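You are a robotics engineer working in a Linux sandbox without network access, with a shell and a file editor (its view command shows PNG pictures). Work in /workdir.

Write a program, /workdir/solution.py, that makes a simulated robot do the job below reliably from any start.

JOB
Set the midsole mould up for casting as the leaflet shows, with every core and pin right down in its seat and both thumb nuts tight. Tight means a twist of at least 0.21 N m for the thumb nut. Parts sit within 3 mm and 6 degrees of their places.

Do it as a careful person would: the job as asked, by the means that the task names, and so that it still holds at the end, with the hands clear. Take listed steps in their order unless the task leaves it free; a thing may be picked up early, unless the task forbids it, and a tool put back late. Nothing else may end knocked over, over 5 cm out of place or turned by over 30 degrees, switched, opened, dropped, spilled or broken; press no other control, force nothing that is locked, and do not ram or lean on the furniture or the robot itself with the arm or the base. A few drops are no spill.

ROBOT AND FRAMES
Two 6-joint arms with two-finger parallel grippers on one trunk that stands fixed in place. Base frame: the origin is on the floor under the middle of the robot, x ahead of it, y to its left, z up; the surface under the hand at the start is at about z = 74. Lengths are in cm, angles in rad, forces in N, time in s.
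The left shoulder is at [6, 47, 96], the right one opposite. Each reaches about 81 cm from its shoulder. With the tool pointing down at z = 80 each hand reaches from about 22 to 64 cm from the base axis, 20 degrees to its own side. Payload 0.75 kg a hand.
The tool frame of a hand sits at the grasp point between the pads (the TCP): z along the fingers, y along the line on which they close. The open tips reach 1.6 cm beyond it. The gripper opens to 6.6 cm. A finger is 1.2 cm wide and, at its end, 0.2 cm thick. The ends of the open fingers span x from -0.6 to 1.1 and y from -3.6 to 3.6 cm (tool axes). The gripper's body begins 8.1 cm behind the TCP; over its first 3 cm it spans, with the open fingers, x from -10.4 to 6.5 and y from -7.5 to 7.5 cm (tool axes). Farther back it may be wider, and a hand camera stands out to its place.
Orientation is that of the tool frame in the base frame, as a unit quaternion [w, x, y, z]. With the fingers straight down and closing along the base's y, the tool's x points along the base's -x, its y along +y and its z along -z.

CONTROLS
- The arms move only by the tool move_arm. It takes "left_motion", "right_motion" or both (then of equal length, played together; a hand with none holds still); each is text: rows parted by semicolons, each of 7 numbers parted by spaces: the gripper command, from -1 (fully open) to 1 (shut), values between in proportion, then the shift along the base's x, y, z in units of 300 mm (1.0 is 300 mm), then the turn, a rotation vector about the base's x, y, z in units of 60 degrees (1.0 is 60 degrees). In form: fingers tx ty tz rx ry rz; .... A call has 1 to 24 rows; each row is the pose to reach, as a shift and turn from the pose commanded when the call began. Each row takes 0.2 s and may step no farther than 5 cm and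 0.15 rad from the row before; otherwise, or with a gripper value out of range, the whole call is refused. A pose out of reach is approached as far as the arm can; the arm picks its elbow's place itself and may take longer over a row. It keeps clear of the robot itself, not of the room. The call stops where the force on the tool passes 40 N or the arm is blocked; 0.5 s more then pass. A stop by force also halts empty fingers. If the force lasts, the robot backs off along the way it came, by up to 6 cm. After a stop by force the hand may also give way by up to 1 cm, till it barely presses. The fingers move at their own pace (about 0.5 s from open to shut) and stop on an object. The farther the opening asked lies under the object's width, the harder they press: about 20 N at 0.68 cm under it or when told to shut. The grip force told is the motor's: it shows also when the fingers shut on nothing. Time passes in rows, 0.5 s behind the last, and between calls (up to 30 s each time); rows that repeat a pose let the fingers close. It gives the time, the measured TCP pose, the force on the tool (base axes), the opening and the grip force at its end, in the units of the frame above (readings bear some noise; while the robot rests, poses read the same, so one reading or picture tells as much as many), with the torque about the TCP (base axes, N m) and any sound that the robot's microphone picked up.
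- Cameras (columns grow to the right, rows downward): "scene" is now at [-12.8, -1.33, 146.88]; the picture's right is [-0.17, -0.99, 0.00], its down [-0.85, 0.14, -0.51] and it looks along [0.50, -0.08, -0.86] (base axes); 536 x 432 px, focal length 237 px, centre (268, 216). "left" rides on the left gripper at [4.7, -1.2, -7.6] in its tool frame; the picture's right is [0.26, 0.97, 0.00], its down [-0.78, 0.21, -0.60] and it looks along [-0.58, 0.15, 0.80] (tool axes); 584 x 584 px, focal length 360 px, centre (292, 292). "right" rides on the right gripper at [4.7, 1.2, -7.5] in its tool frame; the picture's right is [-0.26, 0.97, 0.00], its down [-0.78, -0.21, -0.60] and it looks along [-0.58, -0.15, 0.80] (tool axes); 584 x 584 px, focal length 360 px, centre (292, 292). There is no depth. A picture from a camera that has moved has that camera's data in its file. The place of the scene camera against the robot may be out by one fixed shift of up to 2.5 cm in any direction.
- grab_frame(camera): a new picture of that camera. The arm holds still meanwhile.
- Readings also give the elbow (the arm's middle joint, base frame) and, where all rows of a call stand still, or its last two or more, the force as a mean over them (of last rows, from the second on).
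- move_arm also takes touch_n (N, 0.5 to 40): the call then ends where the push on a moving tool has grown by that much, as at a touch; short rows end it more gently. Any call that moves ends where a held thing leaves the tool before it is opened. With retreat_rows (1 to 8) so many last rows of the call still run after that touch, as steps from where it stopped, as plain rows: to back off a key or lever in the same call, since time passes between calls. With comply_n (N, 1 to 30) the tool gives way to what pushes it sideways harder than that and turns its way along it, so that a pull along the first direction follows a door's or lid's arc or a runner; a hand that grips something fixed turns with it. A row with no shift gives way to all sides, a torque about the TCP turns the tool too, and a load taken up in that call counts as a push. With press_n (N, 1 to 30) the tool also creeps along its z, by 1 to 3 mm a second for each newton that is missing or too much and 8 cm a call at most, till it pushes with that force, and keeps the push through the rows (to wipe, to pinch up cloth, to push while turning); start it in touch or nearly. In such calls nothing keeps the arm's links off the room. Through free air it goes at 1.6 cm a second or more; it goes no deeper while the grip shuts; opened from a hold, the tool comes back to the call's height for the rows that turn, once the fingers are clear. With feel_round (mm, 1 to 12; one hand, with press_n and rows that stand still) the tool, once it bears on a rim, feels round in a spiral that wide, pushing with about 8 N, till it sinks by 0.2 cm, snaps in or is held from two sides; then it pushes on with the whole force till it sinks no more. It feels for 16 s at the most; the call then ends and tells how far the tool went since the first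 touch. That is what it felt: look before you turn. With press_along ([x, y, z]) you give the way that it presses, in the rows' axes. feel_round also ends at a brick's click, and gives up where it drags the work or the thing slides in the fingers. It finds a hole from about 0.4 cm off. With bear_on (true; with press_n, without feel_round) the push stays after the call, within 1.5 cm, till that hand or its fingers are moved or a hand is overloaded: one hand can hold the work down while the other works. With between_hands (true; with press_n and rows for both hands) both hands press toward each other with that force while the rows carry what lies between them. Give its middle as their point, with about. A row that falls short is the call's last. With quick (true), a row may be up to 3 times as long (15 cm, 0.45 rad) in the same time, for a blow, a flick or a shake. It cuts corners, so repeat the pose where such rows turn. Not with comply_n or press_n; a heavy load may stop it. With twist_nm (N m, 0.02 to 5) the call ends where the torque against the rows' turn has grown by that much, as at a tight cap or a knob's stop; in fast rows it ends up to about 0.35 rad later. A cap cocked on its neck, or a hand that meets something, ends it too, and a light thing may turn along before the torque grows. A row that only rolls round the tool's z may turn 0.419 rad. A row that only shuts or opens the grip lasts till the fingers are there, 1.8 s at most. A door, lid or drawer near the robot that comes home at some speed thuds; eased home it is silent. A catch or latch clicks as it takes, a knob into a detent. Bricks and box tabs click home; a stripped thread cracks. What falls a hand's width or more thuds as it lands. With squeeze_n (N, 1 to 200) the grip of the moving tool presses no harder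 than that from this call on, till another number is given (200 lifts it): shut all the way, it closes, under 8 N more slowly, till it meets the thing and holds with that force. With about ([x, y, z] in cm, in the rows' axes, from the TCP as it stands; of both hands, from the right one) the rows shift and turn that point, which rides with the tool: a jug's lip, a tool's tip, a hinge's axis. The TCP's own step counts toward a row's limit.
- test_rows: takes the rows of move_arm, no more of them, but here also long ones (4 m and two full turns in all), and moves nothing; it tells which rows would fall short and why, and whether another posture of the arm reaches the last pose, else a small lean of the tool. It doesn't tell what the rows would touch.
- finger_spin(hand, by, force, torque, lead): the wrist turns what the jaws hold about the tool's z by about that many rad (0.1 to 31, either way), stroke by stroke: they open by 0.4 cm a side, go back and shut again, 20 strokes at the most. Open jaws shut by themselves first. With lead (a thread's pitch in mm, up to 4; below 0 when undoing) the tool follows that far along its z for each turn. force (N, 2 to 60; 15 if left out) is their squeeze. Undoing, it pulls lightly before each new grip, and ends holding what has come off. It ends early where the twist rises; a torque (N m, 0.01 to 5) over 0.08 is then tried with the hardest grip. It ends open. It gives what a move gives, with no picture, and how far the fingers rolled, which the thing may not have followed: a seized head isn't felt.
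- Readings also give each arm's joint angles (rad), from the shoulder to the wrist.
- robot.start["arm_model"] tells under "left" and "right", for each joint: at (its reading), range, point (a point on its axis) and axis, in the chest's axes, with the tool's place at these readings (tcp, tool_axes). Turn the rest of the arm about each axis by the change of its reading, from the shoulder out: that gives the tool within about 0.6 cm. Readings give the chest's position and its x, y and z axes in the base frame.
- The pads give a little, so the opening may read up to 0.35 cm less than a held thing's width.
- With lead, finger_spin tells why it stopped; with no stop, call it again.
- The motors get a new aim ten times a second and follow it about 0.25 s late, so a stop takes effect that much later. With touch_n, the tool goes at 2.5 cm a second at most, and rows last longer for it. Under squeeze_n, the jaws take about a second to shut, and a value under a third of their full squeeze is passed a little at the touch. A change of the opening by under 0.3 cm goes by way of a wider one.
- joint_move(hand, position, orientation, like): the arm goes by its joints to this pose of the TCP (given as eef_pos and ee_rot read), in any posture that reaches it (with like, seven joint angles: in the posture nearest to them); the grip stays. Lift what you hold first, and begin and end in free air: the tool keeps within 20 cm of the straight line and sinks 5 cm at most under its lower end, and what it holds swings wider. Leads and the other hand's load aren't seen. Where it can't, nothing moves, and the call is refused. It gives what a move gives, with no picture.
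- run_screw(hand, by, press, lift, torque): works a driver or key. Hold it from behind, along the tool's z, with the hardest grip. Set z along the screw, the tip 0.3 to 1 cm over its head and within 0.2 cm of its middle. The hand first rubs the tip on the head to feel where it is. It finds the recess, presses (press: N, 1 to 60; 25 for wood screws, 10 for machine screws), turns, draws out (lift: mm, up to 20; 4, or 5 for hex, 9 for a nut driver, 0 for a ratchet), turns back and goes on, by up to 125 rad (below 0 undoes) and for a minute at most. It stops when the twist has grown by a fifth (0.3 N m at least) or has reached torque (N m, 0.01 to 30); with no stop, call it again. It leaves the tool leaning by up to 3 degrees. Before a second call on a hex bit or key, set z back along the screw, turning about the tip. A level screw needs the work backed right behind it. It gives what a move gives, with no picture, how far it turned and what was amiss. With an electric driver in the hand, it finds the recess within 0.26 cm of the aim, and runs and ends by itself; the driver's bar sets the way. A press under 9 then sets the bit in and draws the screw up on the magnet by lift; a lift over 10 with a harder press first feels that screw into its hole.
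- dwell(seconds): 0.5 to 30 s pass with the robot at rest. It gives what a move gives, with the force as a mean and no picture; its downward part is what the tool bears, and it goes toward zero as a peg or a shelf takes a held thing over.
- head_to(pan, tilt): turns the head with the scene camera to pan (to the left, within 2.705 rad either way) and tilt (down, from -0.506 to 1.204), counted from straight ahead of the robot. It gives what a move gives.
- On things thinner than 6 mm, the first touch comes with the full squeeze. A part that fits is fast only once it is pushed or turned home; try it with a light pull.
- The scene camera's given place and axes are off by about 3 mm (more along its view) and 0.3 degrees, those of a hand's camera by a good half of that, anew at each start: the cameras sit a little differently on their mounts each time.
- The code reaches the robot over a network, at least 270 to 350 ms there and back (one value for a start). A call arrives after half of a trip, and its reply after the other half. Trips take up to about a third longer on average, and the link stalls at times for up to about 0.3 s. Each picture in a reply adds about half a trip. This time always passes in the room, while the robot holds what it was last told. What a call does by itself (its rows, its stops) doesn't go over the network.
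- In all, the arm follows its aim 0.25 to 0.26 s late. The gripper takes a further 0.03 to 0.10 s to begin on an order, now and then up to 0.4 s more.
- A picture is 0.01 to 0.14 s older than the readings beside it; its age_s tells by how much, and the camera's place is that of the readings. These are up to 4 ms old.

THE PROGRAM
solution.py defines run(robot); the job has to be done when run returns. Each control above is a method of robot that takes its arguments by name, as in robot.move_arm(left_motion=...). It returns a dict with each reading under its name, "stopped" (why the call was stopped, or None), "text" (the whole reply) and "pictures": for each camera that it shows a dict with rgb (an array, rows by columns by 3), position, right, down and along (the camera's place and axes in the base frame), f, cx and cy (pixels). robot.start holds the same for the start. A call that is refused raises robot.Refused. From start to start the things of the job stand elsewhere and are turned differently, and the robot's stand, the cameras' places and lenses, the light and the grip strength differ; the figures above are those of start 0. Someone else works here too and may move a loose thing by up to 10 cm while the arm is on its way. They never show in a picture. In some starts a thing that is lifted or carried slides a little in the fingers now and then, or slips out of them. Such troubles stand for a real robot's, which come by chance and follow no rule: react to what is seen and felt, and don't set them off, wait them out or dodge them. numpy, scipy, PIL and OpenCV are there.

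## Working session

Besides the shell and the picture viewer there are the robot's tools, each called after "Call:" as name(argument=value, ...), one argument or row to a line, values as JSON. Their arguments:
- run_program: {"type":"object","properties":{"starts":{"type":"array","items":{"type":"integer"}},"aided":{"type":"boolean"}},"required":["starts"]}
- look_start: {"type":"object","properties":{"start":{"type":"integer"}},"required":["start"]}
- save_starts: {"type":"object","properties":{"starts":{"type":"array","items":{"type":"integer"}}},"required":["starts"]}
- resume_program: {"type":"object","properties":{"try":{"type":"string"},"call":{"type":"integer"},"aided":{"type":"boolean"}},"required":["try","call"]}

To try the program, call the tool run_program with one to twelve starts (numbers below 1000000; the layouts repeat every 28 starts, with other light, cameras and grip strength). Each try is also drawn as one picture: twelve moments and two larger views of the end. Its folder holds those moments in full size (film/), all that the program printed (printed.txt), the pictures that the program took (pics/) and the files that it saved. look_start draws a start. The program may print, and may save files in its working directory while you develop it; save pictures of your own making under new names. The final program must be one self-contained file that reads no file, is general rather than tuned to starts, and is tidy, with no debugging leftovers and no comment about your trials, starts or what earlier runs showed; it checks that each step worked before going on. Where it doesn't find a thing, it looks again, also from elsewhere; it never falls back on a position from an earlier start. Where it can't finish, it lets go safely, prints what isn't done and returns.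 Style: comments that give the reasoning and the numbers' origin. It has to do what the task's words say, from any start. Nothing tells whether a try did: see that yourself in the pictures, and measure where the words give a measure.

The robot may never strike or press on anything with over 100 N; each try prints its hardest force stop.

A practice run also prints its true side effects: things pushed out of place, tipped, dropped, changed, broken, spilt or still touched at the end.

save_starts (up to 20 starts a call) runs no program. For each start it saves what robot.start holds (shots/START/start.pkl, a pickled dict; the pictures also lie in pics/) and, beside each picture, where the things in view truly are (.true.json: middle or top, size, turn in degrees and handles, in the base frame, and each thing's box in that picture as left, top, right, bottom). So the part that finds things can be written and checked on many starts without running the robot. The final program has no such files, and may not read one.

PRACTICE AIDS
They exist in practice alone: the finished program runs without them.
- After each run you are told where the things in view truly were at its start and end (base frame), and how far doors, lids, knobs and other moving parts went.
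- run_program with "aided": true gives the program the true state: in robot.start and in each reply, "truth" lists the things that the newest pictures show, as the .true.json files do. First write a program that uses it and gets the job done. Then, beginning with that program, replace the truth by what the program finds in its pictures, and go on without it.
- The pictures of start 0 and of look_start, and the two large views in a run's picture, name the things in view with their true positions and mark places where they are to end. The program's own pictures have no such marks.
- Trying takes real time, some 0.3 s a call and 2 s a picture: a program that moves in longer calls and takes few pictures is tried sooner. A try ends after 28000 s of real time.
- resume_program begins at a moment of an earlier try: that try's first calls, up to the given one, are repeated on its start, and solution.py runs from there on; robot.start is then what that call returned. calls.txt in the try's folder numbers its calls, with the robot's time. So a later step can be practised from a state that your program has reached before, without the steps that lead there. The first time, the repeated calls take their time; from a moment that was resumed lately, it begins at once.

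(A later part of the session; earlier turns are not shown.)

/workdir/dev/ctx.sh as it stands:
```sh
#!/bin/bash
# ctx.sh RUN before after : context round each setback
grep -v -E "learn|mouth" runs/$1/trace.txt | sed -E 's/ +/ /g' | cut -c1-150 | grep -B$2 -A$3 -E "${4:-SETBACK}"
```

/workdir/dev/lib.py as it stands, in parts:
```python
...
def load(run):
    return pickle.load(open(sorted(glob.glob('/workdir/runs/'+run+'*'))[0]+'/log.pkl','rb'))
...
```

Call:
run_program(
  starts=[309,320,328,332,333,315,335,324,326,316,319,327],
  aided=true,
)

```text
start 309: the program ran to its end; ended at 1780 s after 793 calls; force stops 0; side effects: none; picture: runs/033_start309/film.png
truly, at the start (base frame, cm): core pin middle [46.8, -28.4, 76.0], turned -90.0 degrees; core pin middle [51.2, -28.4, 76.0], turned -90.0 degrees; core pin middle [46.8, -32.2, 76.0], turned -90.0 degrees; core pin middle [51.2, -32.2, 76.0], turned -90.0 degrees; core pin middle [46.8, -36.0, 76.0], turned -90.0 degrees; core pin middle [51.2, -36.0, 76.0], turned -90.0 degrees; sprue bush middle [30.2, -37.0, 75.1], turned 133.0 degrees; guide pin middle [51.2, -39.8, 77.0], turned -90.0 degrees; guide pin middle [46.8, -43.6, 77.0], turned -90.0 degrees; guide pin middle [51.2, -43.6, 77.0], turned -90.0 degrees; heel core middle [30.6, -18.5, 75.1], turned 8.0 degrees; ball core middle [39.2, -26.3, 75.1], turned -87.0 degrees; arch core middle [35.6, -35.2, 74.6], turned -161.0 degrees; cover plate middle [33.2, 5.2, 75.6], turned -88.0 degrees; thumb nut middle [37.5, 27.8, 74.7], turned -121.0 degrees; thumb nut middle [50.8, 23.2, 74.7], turned -115.0 degrees
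truly, at the end (base frame, cm): core pin middle [51.1, -11.7, 78.2], turned -79.0 degrees; core pin middle [50.3, -2.1, 78.2], turned -61.0 degrees; core pin middle [46.1, -7.7, 78.2], turned -58.0 degrees; core pin middle [46.6, -2.0, 78.2], turned -43.0 degrees; core pin middle [46.2, -11.7, 78.2], turned -69.0 degrees; core pin middle [50.7, -7.6, 78.2], turned -41.0 degrees; sprue bush middle [48.9, -13.8, 79.0], turned 1.0 degrees; guide pin middle [44.7, 0.8, 78.2], turned -79.0 degrees; guide pin middle [44.6, -15.2, 78.2], turned -75.0 degrees; ball core middle [48.4, -10.0, 77.5], turned -89.0 degrees; cover plate middle [48.6, -7.1, 79.4], turned -90.0 degrees; thumb nut middle [48.5, -18.6, 79.3], turned 144.0 degrees; thumb nut middle [48.5, 4.6, 79.3], turned -115.0 degrees; right outsole middle [52.5, 66.5, 75.5], turned -93.0 degrees
calls 793 cpu 117 setbacks 0

start 320: the program ran to its end; ended at 1865 s after 826 calls; force stops 0; side effects: none; picture: runs/033_start320/film.png
truly, at the start (base frame, cm): core pin middle [46.8, -33.4, 76.0], turned -90.0 degrees; core pin middle [51.2, -33.4, 76.0], turned -90.0 degrees; core pin middle [46.8, -37.2, 76.0], turned -90.0 degrees; core pin middle [51.2, -37.2, 76.0], turned -90.0 degrees; core pin middle [46.8, -41.0, 76.0], turned -90.0 degrees; core pin middle [51.2, -41.0, 76.0], turned -90.0 degrees; sprue bush middle [61.3, -30.6, 75.1], turned -99.0 degrees; guide pin middle [51.2, -44.8, 77.0], turned -90.0 degrees; guide pin middle [46.8, -48.6, 77.0], turned -90.0 degrees; guide pin middle [51.2, -48.6, 77.0], turned -90.0 degrees; heel core middle [29.0, -22.2, 75.1], turned 109.0 degrees; ball core middle [33.9, -24.4, 75.1], turned -2.0 degrees; arch core middle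 [33.6, -29.4, 74.6], turned -42.0 degrees; cover plate middle [32.5, -4.9, 75.6], turned -91.0 degrees; thumb nut middle [42.8, 7.8, 74.7], turned -38.0 degrees; thumb nut middle [50.0, 19.3, 74.7], turned -28.0 degrees
truly, at the end (base frame, cm): core pin middle [50.4, -7.0, 78.2], turned -24.0 degrees; core pin middle [50.7, -12.6, 78.2], turned 2.0 degrees; sprue bush middle [48.9, -18.5, 79.0], turned -112.0 degrees; guide pin middle [44.6, -20.2, 78.2], turned -44.0 degrees; guide pin middle [52.5, -4.2, 78.2], turned -77.0 degrees; ball core middle [48.5, -14.9, 77.5], turned 90.0 degrees; cover plate middle [48.6, -11.9, 79.4], turned -90.0 degrees; thumb nut middle [48.5, -0.4, 79.3], turned -76.0 degrees; thumb nut middle [48.5, -23.6, 79.3], turned -51.0 degrees; right outsole middle [52.5, 61.5, 75.5], turned -93.0 degrees
calls 826 cpu 88 setbacks 0

start 328: the program ran to its end; ended at 1757 s after 741 calls; force stops 0; side effects: none; picture: runs/033_start328/film.png
truly, at the start (base frame, cm): core pin middle [39.5, -24.0, 74.6], turned 43.0 degrees; core pin middle [41.8, -32.2, 76.0], turned -90.0 degrees; core pin middle [46.2, -32.2, 76.0], turned -90.0 degrees; core pin middle [41.8, -36.0, 76.0], turned -90.0 degrees; core pin middle [46.2, -36.0, 76.0], turned -90.0 degrees; sprue bush middle [41.7, -50.7, 75.1], turned -112.0 degrees; guide pin middle [46.2, -39.8, 77.0], turned -90.0 degrees; guide pin middle [41.8, -43.6, 77.0], turned -90.0 degrees; guide pin middle [46.2, -43.6, 77.0], turned -90.0 degrees; heel core middle [30.5, -27.5, 75.1], turned -63.0 degrees; ball core middle [29.2, -33.3, 75.1], turned -169.0 degrees; arch core middle [33.6, -38.4, 74.6], turned -91.0 degrees; cover plate middle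 [29.2, -0.3, 75.6], turned -86.0 degrees; thumb nut middle [49.8, 15.8, 74.7], turned 45.0 degrees; thumb nut middle [55.6, 15.4, 74.7], turned 91.0 degrees; leaflet middle [65.6, -10.0, 87.3], turned -96.0 degrees
truly, at the end (base frame, cm): core pin middle [41.2, -11.7, 78.2], turned 97.0 degrees; core pin middle [45.4, -1.9, 78.2], turned -5.0 degrees; core pin middle [46.1, -11.6, 78.2], turned -33.0 degrees; core pin middle [41.6, -2.0, 78.2], turned 2.0 degrees; core pin middle [41.1, -7.5, 78.2], turned 12.0 degrees; core pin middle [45.7, -7.5, 78.2], turned 25.0 degrees; guide pin middle [39.7, -15.1, 78.2], turned -11.0 degrees; heel core middle [43.5, -1.7, 77.5], turned 91.0 degrees; cover plate middle [43.6, -6.9, 79.4], turned -90.0 degrees; thumb nut middle [43.5, -18.6, 79.3], turned -11.0 degrees; thumb nut middle [43.5, 4.6, 79.3], turned 105.0 degrees; right outsole middle [47.5, 66.5, 75.5], turned -93.0 degrees
calls 741 cpu 113 setbacks 0

start 332: the program ran to its end; ended at 1653 s after 700 calls; force stops 0; side effects: none; picture: runs/033_start332/film.png
truly, at the start (base frame, cm): core pin middle [41.8, -28.4, 76.0], turned -90.0 degrees; core pin middle [46.2, -28.4, 76.0], turned -90.0 degrees; core pin middle [41.8, -32.2, 76.0], turned -90.0 degrees; core pin middle [46.2, -32.2, 76.0], turned -90.0 degrees; core pin middle [41.8, -36.0, 76.0], turned -90.0 degrees; core pin middle [46.2, -36.0, 76.0], turned -90.0 degrees; sprue bush middle [30.7, -47.9, 75.1], turned 124.0 degrees; guide pin middle [46.2, -39.8, 77.0], turned -90.0 degrees; guide pin middle [41.8, -43.6, 77.0], turned -90.0 degrees; guide pin middle [46.2, -43.6, 77.0], turned -90.0 degrees; heel core middle [31.5, -8.1, 75.1], turned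 -99.0 degrees; ball core middle [29.1, -27.1, 75.1], turned -65.0 degrees; arch core middle [34.6, -42.4, 74.6], turned -69.0 degrees; cover plate middle [28.4, 9.2, 75.6], turned -85.0 degrees; thumb nut middle [51.9, 14.6, 74.7], turned 161.0 degrees; thumb nut middle [49.6, 22.6, 74.7], turned 149.0 degrees
truly, at the end (base frame, cm): sprue bush middle [43.6, -13.5, 79.0], turned -133.0 degrees; guide pin middle [47.4, 0.8, 78.2], turned 7.0 degrees; heel core middle [43.5, -1.8, 77.5], turned -91.0 degrees; ball core middle [43.5, -9.9, 77.5], turned -90.0 degrees; cover plate middle [43.4, -6.9, 79.4], turned -90.0 degrees; thumb nut middle [43.5, -18.6, 79.3], turned 120.0 degrees; thumb nut middle [43.5, 4.6, 79.3], turned 66.0 degrees; right outsole middle [47.5, 66.5, 75.5], turned -93.0 degrees
calls 700 cpu 95 setbacks 0

start 333: the program ran to its end; ended at 1663 s after 689 calls; force stops 0; side effects: none; picture: runs/033_start333/film.png
truly, at the start (base frame, cm): core pin middle [46.2, -32.2, 76.0], turned -90.0 degrees; core pin middle [41.8, -36.0, 76.0], turned -90.0 degrees; core pin middle [46.2, -36.0, 76.0], turned -90.0 degrees; sprue bush middle [56.2, -41.5, 75.1], turned 6.0 degrees; guide pin middle [46.2, -39.8, 77.0], turned -90.0 degrees; guide pin middle [41.8, -43.6, 77.0], turned -90.0 degrees; guide pin middle [46.2, -43.6, 77.0], turned -90.0 degrees; heel core middle [33.2, -29.2, 75.1], turned 57.0 degrees; ball core middle [32.8, -22.6, 75.1], turned -93.0 degrees; arch core middle [34.7, -34.3, 74.6], turned -59.0 degrees; cover plate middle [28.3, 0.3, 75.6], turned -88.0 degrees; thumb nut middle [43.6, 23.5, 74.7], turned 23.0 degrees; thumb nut middle [56.9, 21.4, 74.7], turned 6.0 degrees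; leaflet middle [66.4, -15.1, 87.3], turned -85.0 degrees
truly, at the end (base frame, cm): core pin middle [46.1, -11.7, 78.2], turned -89.0 degrees; core pin middle [45.3, -1.9, 78.2], turned -53.0 degrees; core pin middle [45.7, -7.6, 78.2], turned -1.0 degrees; core pin middle [41.6, -2.0, 78.2], turned -21.0 degrees; sprue bush middle [43.9, -13.5, 79.0], turned 8.0 degrees; guide pin middle [39.6, -15.2, 78.2], turned -79.0 degrees; guide pin middle [39.7, 0.8, 78.2], turned -49.0 degrees; heel core middle [43.5, -1.7, 77.5], turned 90.0 degrees; ball core middle [43.4, -9.9, 77.5], turned -90.0 degrees; cover plate middle [43.6, -6.9, 79.4], turned -90.0 degrees; thumb nut middle [43.5, -18.6, 79.3], turned -45.0 degrees; thumb nut middle [43.5, 4.6, 79.3], turned -10.0 degrees; right outsole middle [47.5, 66.5, 75.5], turned -93.0 degrees
calls 689 cpu 91 setbacks 0

start 315: the program ran to its end; ended at 1572 s after 703 calls; force stops 0; side effects: none; picture: runs/033_start315/film.png
truly, at the start (base frame, cm): core pin middle [46.8, -32.2, 76.0], turned -90.0 degrees; core pin middle [51.2, -32.2, 76.0], turned -90.0 degrees; core pin middle [46.8, -36.0, 76.0], turned -90.0 degrees; core pin middle [51.2, -36.0, 76.0], turned -90.0 degrees; sprue bush middle [35.9, -35.8, 75.1], turned -176.0 degrees; guide pin middle [51.2, -39.8, 77.0], turned -90.0 degrees; guide pin middle [46.8, -43.6, 77.0], turned -90.0 degrees; guide pin middle [51.2, -43.6, 77.0], turned -90.0 degrees; heel core middle [29.6, -22.8, 75.1], turned -71.0 degrees; ball core middle [38.9, -27.2, 75.1], turned -101.0 degrees; arch core middle [29.6, -34.6, 74.6], turned -57.0 degrees; cover plate middle [32.5, 2.3, 75.6], turned -91.0 degrees; thumb nut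 middle [42.0, 13.4, 74.7], turned -127.0 degrees; thumb nut middle [51.0, 18.2, 74.7], turned -74.0 degrees; leaflet middle [70.3, -3.0, 87.3], turned -97.0 degrees
truly, at the end (base frame, cm): guide pin middle [52.5, 0.7, 78.2], turned 11.0 degrees; guide pin middle [44.6, 0.8, 78.2], turned -15.0 degrees; heel core middle [48.5, -1.7, 77.5], turned -90.0 degrees; ball core middle [48.5, -9.9, 77.5], turned -90.0 degrees; cover plate middle [48.6, -7.1, 79.4], turned -90.0 degrees; thumb nut middle [48.5, -18.6, 79.3], turned -39.0 degrees; thumb nut middle [48.5, 4.6, 79.3], turned -42.0 degrees; right outsole middle [52.5, 66.5, 75.5], turned -93.0 degrees
calls 703 cpu 83 setbacks 0

start 335: the program ran to its end; ended at 2131 s after 920 calls; force stops 0; side effects: none; picture: runs/033_start335/film.png
truly, at the start (base frame, cm): core pin middle [45.7, -25.0, 74.6], turned 125.0 degrees; core pin middle [51.2, -28.4, 76.0], turned -90.0 degrees; core pin middle [46.8, -32.2, 76.0], turned -90.0 degrees; core pin middle [51.2, -32.2, 76.0], turned -90.0 degrees; core pin middle [46.8, -36.0, 76.0], turned -90.0 degrees; core pin middle [51.2, -36.0, 76.0], turned -90.0 degrees; sprue bush middle [38.0, -44.7, 75.1], turned -37.0 degrees; guide pin middle [51.2, -39.8, 77.0], turned -90.0 degrees; guide pin middle [46.8, -43.6, 77.0], turned -90.0 degrees; guide pin middle [51.2, -43.6, 77.0], turned -90.0 degrees; heel core middle [31.7, -21.6, 75.1], turned -47.0 degrees; ball core middle [39.7, -28.4, 75.1], turned -77.0 degrees; arch core middle [30.6, -30.2, 74.6], turned -60.0 degrees; cover plate middle [34.5, 0.0, 75.6], turned -89.0 degrees; thumb nut middle [46.1, 17.0, 74.7], turned -82.0 degrees; thumb nut middle [67.5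, 18.6, 74.7], turned -151.0 degrees
truly, at the end (base frame, cm): core pin middle [46.1, -7.7, 78.2], turned -44.0 degrees; core pin middle [51.0, -11.8, 78.2], turned -71.0 degrees; sprue bush middle [48.8, -13.8, 79.0], turned -45.0 degrees; ball core middle [48.6, -9.9, 77.5], turned -89.0 degrees; cover plate middle [48.6, -7.1, 79.4], turned -90.0 degrees; thumb nut middle [48.5, 4.6, 79.3], turned -64.0 degrees; thumb nut middle [48.5, -18.6, 79.3], turned 128.0 degrees; right outsole middle [52.5, 66.5, 75.5], turned -93.0 degrees
the thumb nut isn't where it was
the sprue bush isn't down in its seat
calls 920 cpu 143 setbacks 2

start 324: the program ran to its end; ended at 2071 s after 881 calls; force stops 0; side effects: none; picture: runs/033_start324/film.png
truly, at the start (base frame, cm): core pin middle [46.8, -28.4, 76.0], turned -90.0 degrees; core pin middle [46.8, -32.2, 76.0], turned -90.0 degrees; core pin middle [46.8, -36.0, 76.0], turned -90.0 degrees; core pin middle [51.2, -36.0, 76.0], turned -90.0 degrees; guide pin middle [51.2, -39.8, 77.0], turned -90.0 degrees; guide pin middle [46.8, -43.6, 77.0], turned -90.0 degrees; guide pin middle [51.2, -43.6, 77.0], turned -90.0 degrees; heel core middle [33.6, -8.6, 75.1], turned -86.0 degrees; ball core middle [27.6, -17.8, 75.1], turned -32.0 degrees; arch core middle [35.0, -36.2, 74.6], turned 107.0 degrees; cover plate middle [33.6, 11.3, 75.6], turned -91.0 degrees; thumb nut middle [43.2, 14.4, 74.7], turned 147.0 degrees; thumb nut middle [57.2, 12.3, 74.7], turned -80.0 degrees
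truly, at the end (base frame, cm): core pin middle [46.1, -7.6, 78.2], turned -34.0 degrees; core pin middle [50.3, -2.1, 78.2], turned -4.0 degrees; core pin middle [46.6, -2.1, 78.2], turned -1.0 degrees; core pin middle [50.7, -7.6, 78.2], turned 15.0 degrees; sprue bush middle [48.9, -13.8, 79.0], turned -70.0 degrees; guide pin middle [44.6, -15.3, 78.2], turned -45.0 degrees; heel core middle [48.4, -1.9, 77.5], turned -90.0 degrees; ball core middle [48.5, -9.9, 77.5], turned 90.0 degrees; cover plate middle [48.6, -7.1, 79.4], turned -90.0 degrees; thumb nut middle [48.5, 4.6, 79.3], turned 163.0 degrees; thumb nut middle [48.5, -18.6, 79.3], turned -98.0 degrees; right outsole middle [52.5, 66.5, 75.5], turned -93.0 degrees
the ball core has slipped out
calls 881 cpu 100 setbacks 1

start 326: the program ran to its end; ended at 1953 s after 848 calls; force stops 0; side effects: none; picture: runs/033_start326/film.png
truly, at the start (base frame, cm): core pin middle [46.8, -32.2, 76.0], turned -90.0 degrees; core pin middle [51.2, -32.2, 76.0], turned -90.0 degrees; core pin middle [46.8, -36.0, 76.0], turned -90.0 degrees; core pin middle [51.2, -36.0, 76.0], turned -90.0 degrees; sprue bush middle [60.2, -26.2, 75.1], turned -18.0 degrees; guide pin middle [51.2, -39.8, 77.0], turned -90.0 degrees; guide pin middle [46.8, -43.6, 77.0], turned -90.0 degrees; guide pin middle [51.2, -43.6, 77.0], turned -90.0 degrees; heel core middle [37.2, -18.5, 75.1], turned -100.0 degrees; ball core middle [31.5, -27.5, 75.1], turned -78.0 degrees; arch core middle [31.6, -34.9, 74.6], turned -110.0 degrees; cover plate middle [32.4, 1.6, 75.6], turned -91.0 degrees; thumb nut middle [32.6, 21.0, 74.7], turned 107.0 degrees; thumb nut middle [42.0, 13.0, 74.7], turned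 -1.0 degrees; leaflet middle [70.3, -0.1, 87.3], turned -86.0 degrees
truly, at the end (base frame, cm): core pin middle [51.1, -11.7, 78.2], turned -102.0 degrees; core pin middle [50.3, -2.0, 78.2], turned -3.0 degrees; core pin middle [46.1, -7.7, 78.2], turned -22.0 degrees; core pin middle [46.6, -2.0, 78.2], turned 8.0 degrees; core pin middle [46.2, -11.7, 78.2], turned -76.0 degrees; core pin middle [50.7, -7.7, 78.2], turned 25.0 degrees; guide pin middle [44.6, -15.2, 78.2], turned -28.0 degrees; cover plate middle [48.6, -7.1, 79.4], turned -90.0 degrees; thumb nut middle [48.5, -18.6, 79.3], turned 89.0 degrees; thumb nut middle [48.5, 4.6, 79.3], turned 22.0 degrees; right outsole middle [52.5, 66.5, 75.5], turned -93.0 degrees
stopped in row 17 (right hand): the held thing left the tool; the commanded pose is now the measured one
calls 848 cpu 96 setbacks 1

start 316: the program ran to its end; ended at 2631 s after 1154 calls; force stops 0; side effects: none; picture: runs/033_start316/film.png
truly, at the start (base frame, cm): core pin middle [54.2, -27.4, 75.9], turned 57.0 degrees; core pin middle [61.2, -28.4, 76.0], turned -90.0 degrees; core pin middle [56.8, -32.2, 76.0], turned -90.0 degrees; core pin middle [61.2, -32.2, 76.0], turned -90.0 degrees; core pin middle [56.8, -36.0, 76.0], turned -90.0 degrees; core pin middle [61.2, -36.0, 76.0], turned -90.0 degrees; sprue bush middle [40.2, -42.4, 75.1], turned -17.0 degrees; guide pin middle [61.2, -39.8, 77.0], turned -90.0 degrees; guide pin middle [56.8, -43.6, 77.0], turned -90.0 degrees; guide pin middle [61.2, -43.6, 77.0], turned -90.0 degrees; heel core middle [42.3, -27.6, 75.1], turned -60.0 degrees; ball core middle [48.4, -28.5, 75.1], turned -85.0 degrees; arch core middle [45.5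, -39.0, 74.6], turned 169.0 degrees; cover plate middle [43.4, -2.7, 75.6], turned -93.0 degrees; thumb nut middle [55.4, 12.9, 74.7], turned -132.0 degrees; thumb nut middle [55.3, 19.6, 74.7], turned -42.0 degrees
truly, at the end (base frame, cm): core pin middle [60.3, -2.0, 78.2], turned 145.0 degrees; guide pin middle [54.6, 0.8, 78.2], turned -10.0 degrees; guide pin middle [62.4, 0.8, 78.2], turned -141.0 degrees; heel core middle [58.5, -1.8, 77.5], turned 89.0 degrees; ball core middle [58.5, -9.9, 77.5], turned -90.0 degrees; cover plate middle [58.5, -7.1, 79.4], turned -90.0 degrees; thumb nut middle [58.5, 4.6, 79.3], turned -93.0 degrees; thumb nut middle [58.5, -18.6, 79.3], turned -80.0 degrees
the thumb nut doesn't go in
the fingers didn't close on the core pin
calls 1154 cpu 134 setbacks 2

start 319: the program ran to its end; ended at 2679 s after 1215 calls; force stops 0; side effects: none; picture: runs/033_start319/film.png
truly, at the start (base frame, cm): core pin middle [56.8, -28.4, 76.0], turned -90.0 degrees; core pin middle [61.2, -28.4, 76.0], turned -90.0 degrees; core pin middle [56.8, -32.2, 76.0], turned -90.0 degrees; core pin middle [61.2, -32.2, 76.0], turned -90.0 degrees; core pin middle [56.8, -36.0, 76.0], turned -90.0 degrees; core pin middle [61.2, -36.0, 76.0], turned -90.0 degrees; sprue bush middle [46.8, -44.4, 75.1], turned -150.0 degrees; guide pin middle [61.2, -39.8, 77.0], turned -90.0 degrees; guide pin middle [56.8, -43.6, 77.0], turned -90.0 degrees; guide pin middle [61.2, -43.6, 77.0], turned -90.0 degrees; heel core middle [46.0, -21.1, 75.1], turned 154.0 degrees; ball core middle [47.6, -34.6, 75.1], turned -114.0 degrees; arch core middle [41.3, -35.3, 74.6], turned -63.0 degrees; cover plate middle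 [44.5, -2.8, 75.6], turned -92.0 degrees; thumb nut middle [51.0, 25.1, 74.7], turned 158.0 degrees; thumb nut middle [55.4, 17.2, 74.7], turned 77.0 degrees
truly, at the end (base frame, cm): core pin middle [56.1, -7.6, 78.2], turned -31.0 degrees; core pin middle [56.6, -2.0, 78.2], turned -158.0 degrees; core pin middle [60.3, -2.0, 78.2], turned -12.0 degrees; core pin middle [61.1, -11.7, 78.2], turned -40.0 degrees; sprue bush middle [58.8, -13.8, 79.0], turned -93.0 degrees; guide pin middle [54.6, 0.8, 78.2], turned -96.0 degrees; guide pin middle [62.5, 0.7, 78.2], turned -134.0 degrees; heel core middle [58.5, -1.9, 77.5], turned -91.0 degrees; ball core middle [58.5, -9.9, 77.5], turned 90.0 degrees; cover plate middle [58.6, -7.1, 79.4], turned -90.0 degrees; thumb nut middle [58.5, -18.6, 79.3], turned 112.0 degrees; thumb nut middle [58.5, 4.6, 79.3], turned 107.0 degrees
the core pin isn't down in its seat
the core pin doesn't show in the fingers
the core pin isn't where it was
the fingers didn't close on the core pin
calls 1215 cpu 179 setbacks 4

start 327: the program ran to its end; ended at 2101 s after 984 calls; force stops 0; side effects: none; picture: runs/033_start327/film.png
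truly, at the start (base frame, cm): core pin middle [56.8, -28.4, 76.0], turned -90.0 degrees; core pin middle [61.2, -28.4, 76.0], turned -90.0 degrees; core pin middle [56.8, -32.2, 76.0], turned -90.0 degrees; core pin middle [61.2, -32.2, 76.0], turned -90.0 degrees; core pin middle [56.8, -36.0, 76.0], turned -90.0 degrees; core pin middle [61.2, -36.0, 76.0], turned -90.0 degrees; sprue bush middle [49.1, -35.1, 75.1], turned 12.0 degrees; guide pin middle [61.2, -39.8, 77.0], turned -90.0 degrees; guide pin middle [56.8, -43.6, 77.0], turned -90.0 degrees; guide pin middle [61.2, -43.6, 77.0], turned -90.0 degrees; heel core middle [47.8, -29.5, 75.1], turned -105.0 degrees; ball core middle [39.0, -15.0, 75.1], turned -149.0 degrees; arch core middle [42.2, -33.4, 74.6], turned -82.0 degrees; cover plate middle [43.7, 3.8, 75.6], turned -93.0 degrees; thumb nut middle [54.2, 13.8, 74.7], turned -13.0 degrees; thumb nut middle [66.0, 25.8, 74.7], turned -76.0 degrees
truly, at the end (base frame, cm): core pin middle [61.0, -11.7, 78.2], turned -44.0 degrees; core pin middle [60.2, -2.0, 78.2], turned -2.0 degrees; core pin middle [56.0, -7.7, 78.2], turned -30.0 degrees; core pin middle [56.6, -2.0, 78.2], turned -49.0 degrees; core pin middle [56.1, -11.8, 78.2], turned -67.0 degrees; core pin middle [60.6, -7.6, 78.2], turned 12.0 degrees; guide pin middle [54.6, 0.8, 78.2], turned -5.0 degrees; guide pin middle [62.4, 0.8, 78.2], turned -145.0 degrees; guide pin middle [54.6, -15.2, 78.2], turned -54.0 degrees; heel core middle [58.4, -1.8, 77.5], turned -93.0 degrees; ball core middle [58.6, -9.9, 77.5], turned 92.0 degrees; cover plate middle [58.4, -7.1, 79.4], turned -90.0 degrees; thumb nut middle [58.5, 4.6, 79.3], turned -46.0 degrees; thumb nut middle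 [58.5, -18.6, 79.3], turned -122.0 degrees
stopped in row 8 (right hand): the held thing left the tool; the commanded pose is now the measured one
stopped in row 9 (right hand): the held thing left the tool; the commanded pose is now the measured one
calls 984 cpu 105 setbacks 2
```

```bash
cd /workdir && cat > dev/endchk.py <<'E'
"""endchk.py RUN: last true pose seen at each seat (aided logs)"""
import glob,pickle,sys,numpy as np
SE=[('arch core',(-1.4,-.2),77.0),('ball core',(2.9,0),77.5),('heel core',(-5.2,0),77.5)]+[('guide pin',p,78.2) for p in [(-7.8,3.9),(8.2,-3.9),(-7.8,-3.9)]]+[('thumb nut',p,79.3) for p in[(-11.6,0),(11.6,0)]]+[('core pin',p,78.2) for p in [(-5.0,1.79),(0.6,2.16),(4.7,2.53),(-5.0,-1.94),(0.6,-2.41),(4.7,-2.33)]]+[('sprue bush',(6.6,.3),79.0),('cover plate',(0,0),79.4)]
for d in sorted(glob.glob('/workdir/runs/'+sys.argv[1]+'*')):
    L=pickle.load(open(d+'/log.pkl','rb')); TT=[]
    for e in L:
        T=e['out'].get('truth'); TT.append((T['things'] if isinstance(T,dict) else T) or [])
    pl=[t for T in TT for t in T if t['name']=='cover plate'][-1]['centre']
    x=round((pl[0]-3.5)/5)*5+3.5; y=round((pl[1]+7)/5)*5-7; out=[]
    for name,(a,b),z in SE:
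        p=np.array([x+b,y-a]); got=[(n,t) for n,T in enumerate(TT) for t in T if t['name']==name and np.linalg.norm(t['centre'][:2]-p)<1.5]
        if not got: out.append(name+' NONE'); continue
        n,t=got[-1]; off=np.linalg.norm(t['centre'][:2]-p); dy=abs((t['yaw']+180)%180-90) if name in('arch core','ball core','heel core','cover plate') else 0
        if off>0.22 or abs(t['centre'][2]-z)>0.11 or t['tilt']%180>2 or dy>2: out.append('%s n%d off %.2f z%.1f t%d dyaw %d'%(name,n,off,t['centre'][2],t['tilt'],dy))
    print(d[-12:],len(L),out or 'all seated')
E
python3 dev/endchk.py 033; python3 dev/endchk.py 032
```

```text
033_start309 794 ['sprue bush n793 off 0.22 z79.0 t0 dyaw 0']
033_start315 704 ['sprue bush n703 off 0.22 z79.0 t0 dyaw 0']
033_start316 1155 all seated
033_start319 1216 all seated
033_start320 827 all seated
033_start324 882 ['sprue bush n881 off 0.22 z79.0 t0 dyaw 0']
033_start326 849 ['arch core n848 off 0.10 z77.1 t90 dyaw 0']
033_start327 985 ['heel core n984 off 0.10 z77.5 t0 dyaw 3', 'core pin n984 off 0.09 z78.2 t3 dyaw 0']
033_start328 742 all seated
033_start332 701 ['sprue bush n700 off 0.22 z79.0 t0 dyaw 0']
033_start333 690 all seated
033_start335 921 all seated
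/032_start23 793 all seated
/032_start29 835 ['sprue bush n834 off 0.22 z79.0 t0 dyaw 0']
/032_start48 778 all seated
/032_start57 753 ['sprue bush n752 off 0.22 z79.0 t0 dyaw 0']
```

```bash
cd /workdir && bash dev/ctx.sh 033_start319 9 8 | cut -c1-140 | head -90; echo ======; bash dev/ctx.sh 033_start335 12 8 "SETBACK.*bush"
```

```text
 882 1900 circle [ 1.9 -1.6 3.8] goal z 76.45 F [ 4.9 -5.8 -4.3] w 1.16 TRUE [60.3, -2.0, 78.7] y111 t12
 883 1905 circle [ 1.6 -1.4 2.9] goal z 76.45 F [-6.7 5.4 10. ] w 1.16 TRUE [60.3, -2.1, 78.7] y111 t16
 883 1905 sink core pin True 13
 883 1905 inserted
 886 0 height core pin None 0.20/8 yaw 58.3 TRUE [60.3, -2.0, 78.7] y112 t16
 886 0 views of [60.3 -0.8 79.5] (13, [(0.9, 0.5), (0.9, -0.5), (0.6, 0.0)])
 888 0 height core pin None 0.07/2 yaw 58.3 TRUE [60.3, -2.0, 78.7] y112 t16
 890 0 height core pin 2.4 0.76/32 yaw 58.1 TRUE [60.3, -2.0, 78.7] y112 t16
 892 0 height core pin None 0.16/6 yaw 58.1 TRUE [60.3, -2.0, 78.7] y112 t16
 892 0 SETBACK in confirm : the core pin isn't down in its seat
 892 0 recover
 894 1925 views of [60.4 -1.1 79.5] (14, [(0.7, -0.9), (0.3, 0.0), (0.7, 0.9)])
 900 0 make_out core pin [60.4 -1.1 79.5] views [896, 898, 900]
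 900 0 gone core pin [60.4 -1.1 76.7]
 900 0 new core pin [60.9 -1.5 76.9] yaw -148 lean 17 TRUE [60.3, -2.0, 78.7] y112 t16
 900 0 TAKE core pin left cost 9.0 tilt1.01 az-0.25 st1.1 | tilt0.79 az-0.79 st1.3 tip [0. 0. 3.] 
 902 0 measure core pin True 0.94/38 moved [1. 0.5 0.1] at [61. -1.4 76.9] yaw -11.5+-2.9 TRUE [60.3, -2.0, 78.7] y112 t16
 905 1952 settle [1.4 1.1 1.3] -> [-0.7 -0. -0.1] 2 F [-0.6 0.4 -2.4]
--
 932 2022 circle [-0.6 1.3 -2.7] goal z 77.98 F [10. -9.1 -0.6] w 1.16 TRUE [60.2, -2.0, 79.5] y79 t7
 933 2024 push [-0.7 1.8 0.7] goal z 77.25 F [-8.5 8.7 0.7] w 1.16 TRUE [60.3, -2.0, 79.2] y78 t11
 934 2025 push [-0.9 1.8 2.9] goal z 76.88 F [-8.4 7.5 1.6] w 1.16 TRUE [60.3, -2.0, 79.0] y78 t11
 935 2027 push [-0.7 1.6 4.5] goal z 76.72 F [-2.1 1.6 2. ] w 1.16 TRUE [60.3, -2.1, 79.0] y78 t11
 936 2031 circle [-0.2 1.2 4.1] goal z 76.86 F [0.2 0.5 1.4] w 1.16 TRUE [60.3, -2.0, 79.1] y79 t11
 937 2036 circle [-0.2 1.2 4.4] goal z 76.86 F [-7.9 7. 0.6] w 1.16 TRUE [60.3, -2.0, 79.1] y79 t11
 938 2037 circle [-0.3 1.3 4.3] goal z 76.86 F [ 2.5 -2.3 0.2] w 1.16 TRUE [60.3, -2.0, 79.1] y79 t10
 939 2041 circle [-1.7 2.5 2.3] goal z 76.86 F [-7.8 6.8 -0.9] w 1.16 TRUE [60.3, -2.0, 78.9] y78 t15
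 939 2041 sink core pin False 11
 941 0 SETBACK in see_load : the core pin doesn't show in the fingers
 941 0 recover
 942 2046 rack_up
 942 2046 lower
 943 2054 push [ -3.7 1.8 -22.3] goal z 84.27 F [ 8.1 -7.7 -2.2] w 1.16 TRUE [60.2, -2.1, 80.8] y78 t16
 944 2055 push [ 0.8 -2.6 0.4] goal z 81.44 F [ 3.3 -3.1 7.1] w 1.16 TRUE [60.2, -2.4, 80.3] y78 t17
 945 2057 push [ 2.9 -3.3 6.5] goal z 80.89 F [ 5.9 -4.9 9.3] w 1.16 TRUE [60.4, -2.6, 80.3] y79 t10
 947 2061 TAKE core pin left cost 4.6 tilt0.88 az-0.58 st0.8 | tilt0.87 az-0.59 st1.2 tip [0.4 0. 3. ] 
 949 0 measure core pin False 0.12/7 moved [0. 0. 0.] at [60.4 -1.3 78.5] yaw -33.5+-5.7 TRUE [56.7, 2.5, 79.3] y35 t90
 949 0 SETBACK in take : the core pin isn't where it was
 949 0 recover
 951 2071 views of [61.2 -1.4 79.6] (21, [(0.4, 0.0)])
 953 0 new something red [57.3 2.6 78.6] yaw 0 lean 0 
 953 0 views of [57.3 2.6 79.6] (17, [(0.8, 0.0)])
 955 0 gone something red [57.3 2.6 78.6]
 955 0 new something red [57.2 2.8 78.6] yaw 0 lean 0 
 955 0 views of [57.2 2.8 79.6] (14, [(0.7, -0.9), (0.3, 0.0), (0.7, 0.9)])
 961 0 make_out something red [57.2 2.8 79.6] views [957, 959, 961]
--
1087 2346 push [0.4 1.3 2.6] goal z 76.19 F [0.8 0.1 6.3] w 1.16 TRUE [56.2, -11.8, 78.2] y-66 t1
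1087 2346 sink core pin True 7
1087 2346 inserted
1090 0 height core pin 0.2 0.96/34 yaw 124.7 TRUE [56.2, -11.8, 78.2] y-66 t0
1090 0 TAKE core pin right cost 7.5 tilt0.79 az0.67 st0.3 | tilt0.20 az2.61 st0.3 tip [0. 0. 1.7] RELAY [36. -3.]
1092 0 measure core pin True 0.84/47 moved [2.4 0.3 0.7] at [55.9 4.9 79.3] yaw -143.8+-2.9 TRUE [56.7, 2.5, 79.3] y35 t90
1094 0 measure core pin True 0.85/48 moved [-0.1 0.2 -0.1] at [55.9 4.9 79.3] yaw -144.3+-2.9 TRUE [56.7, 2.5, 79.3] y35 t90
1095 2375 settle [-0.1 -0.1 1.1] -> [-0.1 -0.1 1.1] 0 F [0.8 1.5 2.6]
1096 2377 shut 0.0 23.2
1098 2381 SETBACK in take : the fingers didn't close on the core pin
1098 2381 recover
1100 2385 views of [57.6 2.6 79.2] (14, [(0.7, -0.9), (0.3, 0.0), (0.7, 0.9)])
1108 0 make_out core pin [57.6 2.6 79.2] views [1104, 1106, 1108]
1108 0 gone core pin [55.9 4.9 79.3]
1108 0 new core pin [55.1 6.8 79.4] yaw 39 lean 92 TRUE [56.0, 4.4, 79.2] y39 t90
1108 0 TAKE core pin right cost 7.9 tilt0.67 az0.69 st1.9 | tilt0.20 az2.61 st0.3 tip [ 0. -0.2 2.8] RELAY [36. -3.]
1112 0 measure core pin True 0.78/48 moved [ 0.8 -0.6 -1. ] at [55.1 6.7 79.3] yaw -140.1+-2.9 TRUE [56.0, 4.4, 79.2] y39 t90
1114 0 measure core pin True 0.76/55 moved [ 0.4 0.3 -0.2] at [55.2 6.7 79.2] yaw -140.7+-2.9 TRUE [56.0, 4.4, 79.2] y39 t90
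======
 832 1909 push [3.8 0.8 3.6] goal z 77.83 F [3.8 1.9 9.5] w 2.06 TRUE [48.8, -13.6, 79.6] y-103 t10
 833 1913 circle [3.4 1.3 3.6] goal z 77.89 F [-1.1 -2.3 -0.5] w 2.06 TRUE [48.7, -13.6, 79.7] y-103 t11
 834 1918 circle [3.4 1.5 3.5] goal z 77.89 F [4.6 2.2 2.5] w 2.06 TRUE [48.7, -13.6, 79.7] y-103 t11
 835 1922 circle [1.6 1.6 4.5] goal z 77.89 F [-4.4 -4.4 -0.8] w 2.06 TRUE [48.6, -13.6, 79.8] y-103 t11
 836 1926 circle [ 4.4 -1.1 3.3] goal z 77.89 F [ 3.7 2.5 -1.9] w 2.06 TRUE [48.9, -13.8, 79.6] y-103 t10
 836 1926 sink sprue bush True 7
 836 1926 inserted
 839 0 height sprue bush None 0.23/18 yaw 89.4 TRUE [49.2, -13.8, 79.4] y-101 t31
 839 0 views of [ 50.8 -13.4 79.7] (13, [(0.9, 0.5), (0.9, -0.5), (0.6, 0.0)])
 841 0 height sprue bush None 0.26/21 yaw 89.4 TRUE [49.2, -13.8, 79.4] y-101 t31
 843 0 height sprue bush None 0.24/19 yaw 89.4 TRUE [49.2, -13.8, 79.4] y-101 t31
 845 0 height sprue bush None 0.14/12 yaw 89.4 TRUE [49.2, -13.8, 79.4] y-101 t31
 845 0 SETBACK in confirm : the sprue bush isn't down in its seat
 845 0 recover
 847 1948 views of [ 50.8 -13.4 79.7] (14, [(0.7, -0.9), (0.3, 0.0), (0.7, 0.9)])
 853 0 make_out sprue bush [ 50.8 -13.4 79.7] views [849, 851, 853]
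 853 0 gone sprue bush [ 50.8 -13.4 78.2]
 853 0 new sprue bush [ 50.3 -13.2 78.5] yaw 78 lean 29 TRUE [49.2, -13.8, 79.4] y-101 t31
 853 0 TAKE sprue bush right cost 1.4 tilt0.00 az0.49 st0.0 | tilt0.44 az1.57 st0.2 tip [0.1 0. 1.5] 
 855 0 measure sprue bush True 0.71/62 moved [ 0.7 0. -0.6] at [ 50.4 -13.2 78.4] yaw 35.4+-2.9 TRUE [49.2, -13.8, 79.4] y-101 t31
 858 1994 settle [-0.2 0.6 -1.6] -> [ 0.3 -0.3 0. ] 2 F [-4.4 -3.3 1.1]
```

```bash
cd /workdir && grep -E "arch|SETBACK|recover|views of|shut" runs/033_start326/trace.txt | sed -E 's/ +/ /g' | cut -c1-150 | head -50; for r in runs/02[89]_* runs/03*; do grep -H -E "arch core.* t(9[0-9]|8[0-9]|1[0-9][0-9])$" $r/trace.txt | tail -1 | cut -c1-170; done; grep -h "shut" runs/03[023]*/trace.txt | awk '{print $4}' | sort -n | uniq -c | awk '{printf "%s:%s ", $2, $1}'
```

```text
 10 0 views of [ 50.9 -36.2 76.4] (22, [(0.8, 0.0), (0.6, 0.6), (1.0, -0.6)])
 12 0 views of [ 33.2 -34.9 75. ] (17, [(0.8, 0.0)])
 14 0 new arch core [ 33.3 -34.4 74. ] yaw 70 lean 0 TRUE [31.6, -34.9, 74.6] y-110 t0
 14 0 TAKE arch core right cost 1.5 tilt0.17 az-1.92 st0.6 | tilt0.17 az1.56 st0.1 tip [0. 0. 0.9] 
 16 0 measure arch core True 0.92/51 moved [-0.9 -0.1 -0.4] at [ 33.2 -34.4 73.9] yaw -110.6+-17.2 TRUE [31.6, -34.9, 74.6] y-110 t0
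 20 60 shut 1.29 25.9
 23 67 SETBACK in send : stopped in row 17 (right hand): the held thing left the tool; the commanded pose is now the measured one
 23 67 recover
 25 70 views of [ 38.6 -27.6 74.8] (17, [(0.8, 0.0)])
 27 0 gone arch core [ 38.5 -27.5 74.2]
 27 0 new arch core [ 41.6 -24. 74. ] yaw 54 lean 0 TRUE [39.8, -24.5, 74.7] y54 t90
 27 0 TAKE arch core right cost 1.1 tilt0.17 az0.95 st0.2 | tilt0.17 az1.56 st0.1 tip [0. 0. 0.9] 
 29 0 measure arch core True 0.68/41 moved [-1. -0.6 -0. ] at [ 41.5 -24. 74. ] yaw 54.0+-17.2 TRUE [39.8, -24.5, 74.7] y54 t90
 34 91 shut 1.2 25.9
 44 112 sink arch core True 2
 47 0 height arch core None 0.65/42 yaw -178.9 TRUE [48.4, -5.6, 77.1] y90 t90
 47 0 views of [50.2 -5.2 77.3] (13, [(0.9, 0.5), (0.9, -0.5), (0.6, 0.0)])
 49 0 height arch core 1.1 0.76/50 yaw -179.8 TRUE [48.4, -5.6, 77.1] y90 t90
 49 0 views of [ 33.2 -27. 76.2] (10.5, [(0.8, -1.2), (0.8, -0.4), (0.8, 0.4), (0.8, 1.2)])
 65 157 shut 2.65 26.1
 76 0 views of [50.4 -9.6 78.6] (10.5, [(0.8, -1.2), (0.8, -0.4), (0.8, 0.4), (0.8, 1.2)])
 85 0 views of [ 39.1 -17.9 76.2] (10.5, [(0.8, -1.2), (0.8, -0.4), (0.8, 0.4), (0.8, 1.2)])
 101 239 shut 2.05 26.2
 115 0 views of [50.5 -1.4 78.7] (10.5, [(0.8, -1.2), (0.8, -0.4), (0.8, 0.4), (0.8, 1.2)])
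 130 300 shut 1.06 25.5
 184 428 shut 1.06 26.1
 201 0 views of [46.6 1.2 78.2] (13, [(0.9, 0.5), (0.9, -0.5), (0.6, 0.0)])
 210 483 shut 1.06 25.8
 226 0 views of [34.1 3.9 76. ] (22, [(0.8, 0.0)])
 234 530 shut 1.38 25.8
 255 0 views of [ 63.6 -26.4 75. ] (17, [(0.8, 0.0)])
 257 0 views of [43.2 13.5 75. ] (17, [(0.8, 0.0)])
 274 622 shut 2.9 25.9
 292 667 shut 2.78 25.8
 297 681 shut 2.69 26.3
 303 697 shut 2.71 26.5
 308 711 shut 2.71 25.4
 314 720 shut 2.88 26.0
 319 734 shut 2.85 25.9
 325 748 shut 2.71 26.1
 332 766 shut 2.71 25.7
 340 785 shut 2.71 25.9
 347 802 shut 2.71 26.3
 353 818 shut 2.71 26.3
 359 833 shut 2.74 25.5
 365 847 shut 2.74 25.9
 371 863 shut 2.74 25.7
 377 880 shut 2.71 26.2
 383 896 shut 2.71 26.4
 391 915 shut 2.71 25.9
runs/033_start326/trace.txt:  49     0    height arch core 1.1 0.76/50 yaw -179.8 TRUE [48.4, -5.6, 77.1] y90 t90
0.0:2 1.02:1 1.03:1 1.04:16 1.05:29 1.06:31 1.07:6 1.12:2 1.13:5 1.14:11 1.15:43 1.16:63 1.17:28 1.18:15 1.19:1 1.2:1 1.27:2 1.28:8 1.29:4 1.3:6 1.36:5 1.37:2 1.38:18 1.39:5 1.4:2 2.02:1 2.04:8 2.05:17 2.06:13 2.07:5 2.08:3 2.11:1 2.25:1 2.26:1 2.27:1 2.29:1 2.42:1 2.43:2 2.46:1 2.48:1 2.49:1 2.5:5 2.62:6 2.63:3 2.64:8 2.65:8 2.66:1 2.68:7 2.69:186 2.7:257 2.71:188 2.72:161 2.73:127 2.74:13 2.75:1 2.76:7 2.77:3 2.78:7 2.79:5 2.8:9 2.81:10 2.82:6 2.83:20 2.84:19 2.85:8 2.86:25 2.87:24 2.88:43 2.89:22 2.9:51 2.91:20 2.92:4 3.34:1 3.36:1 
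```

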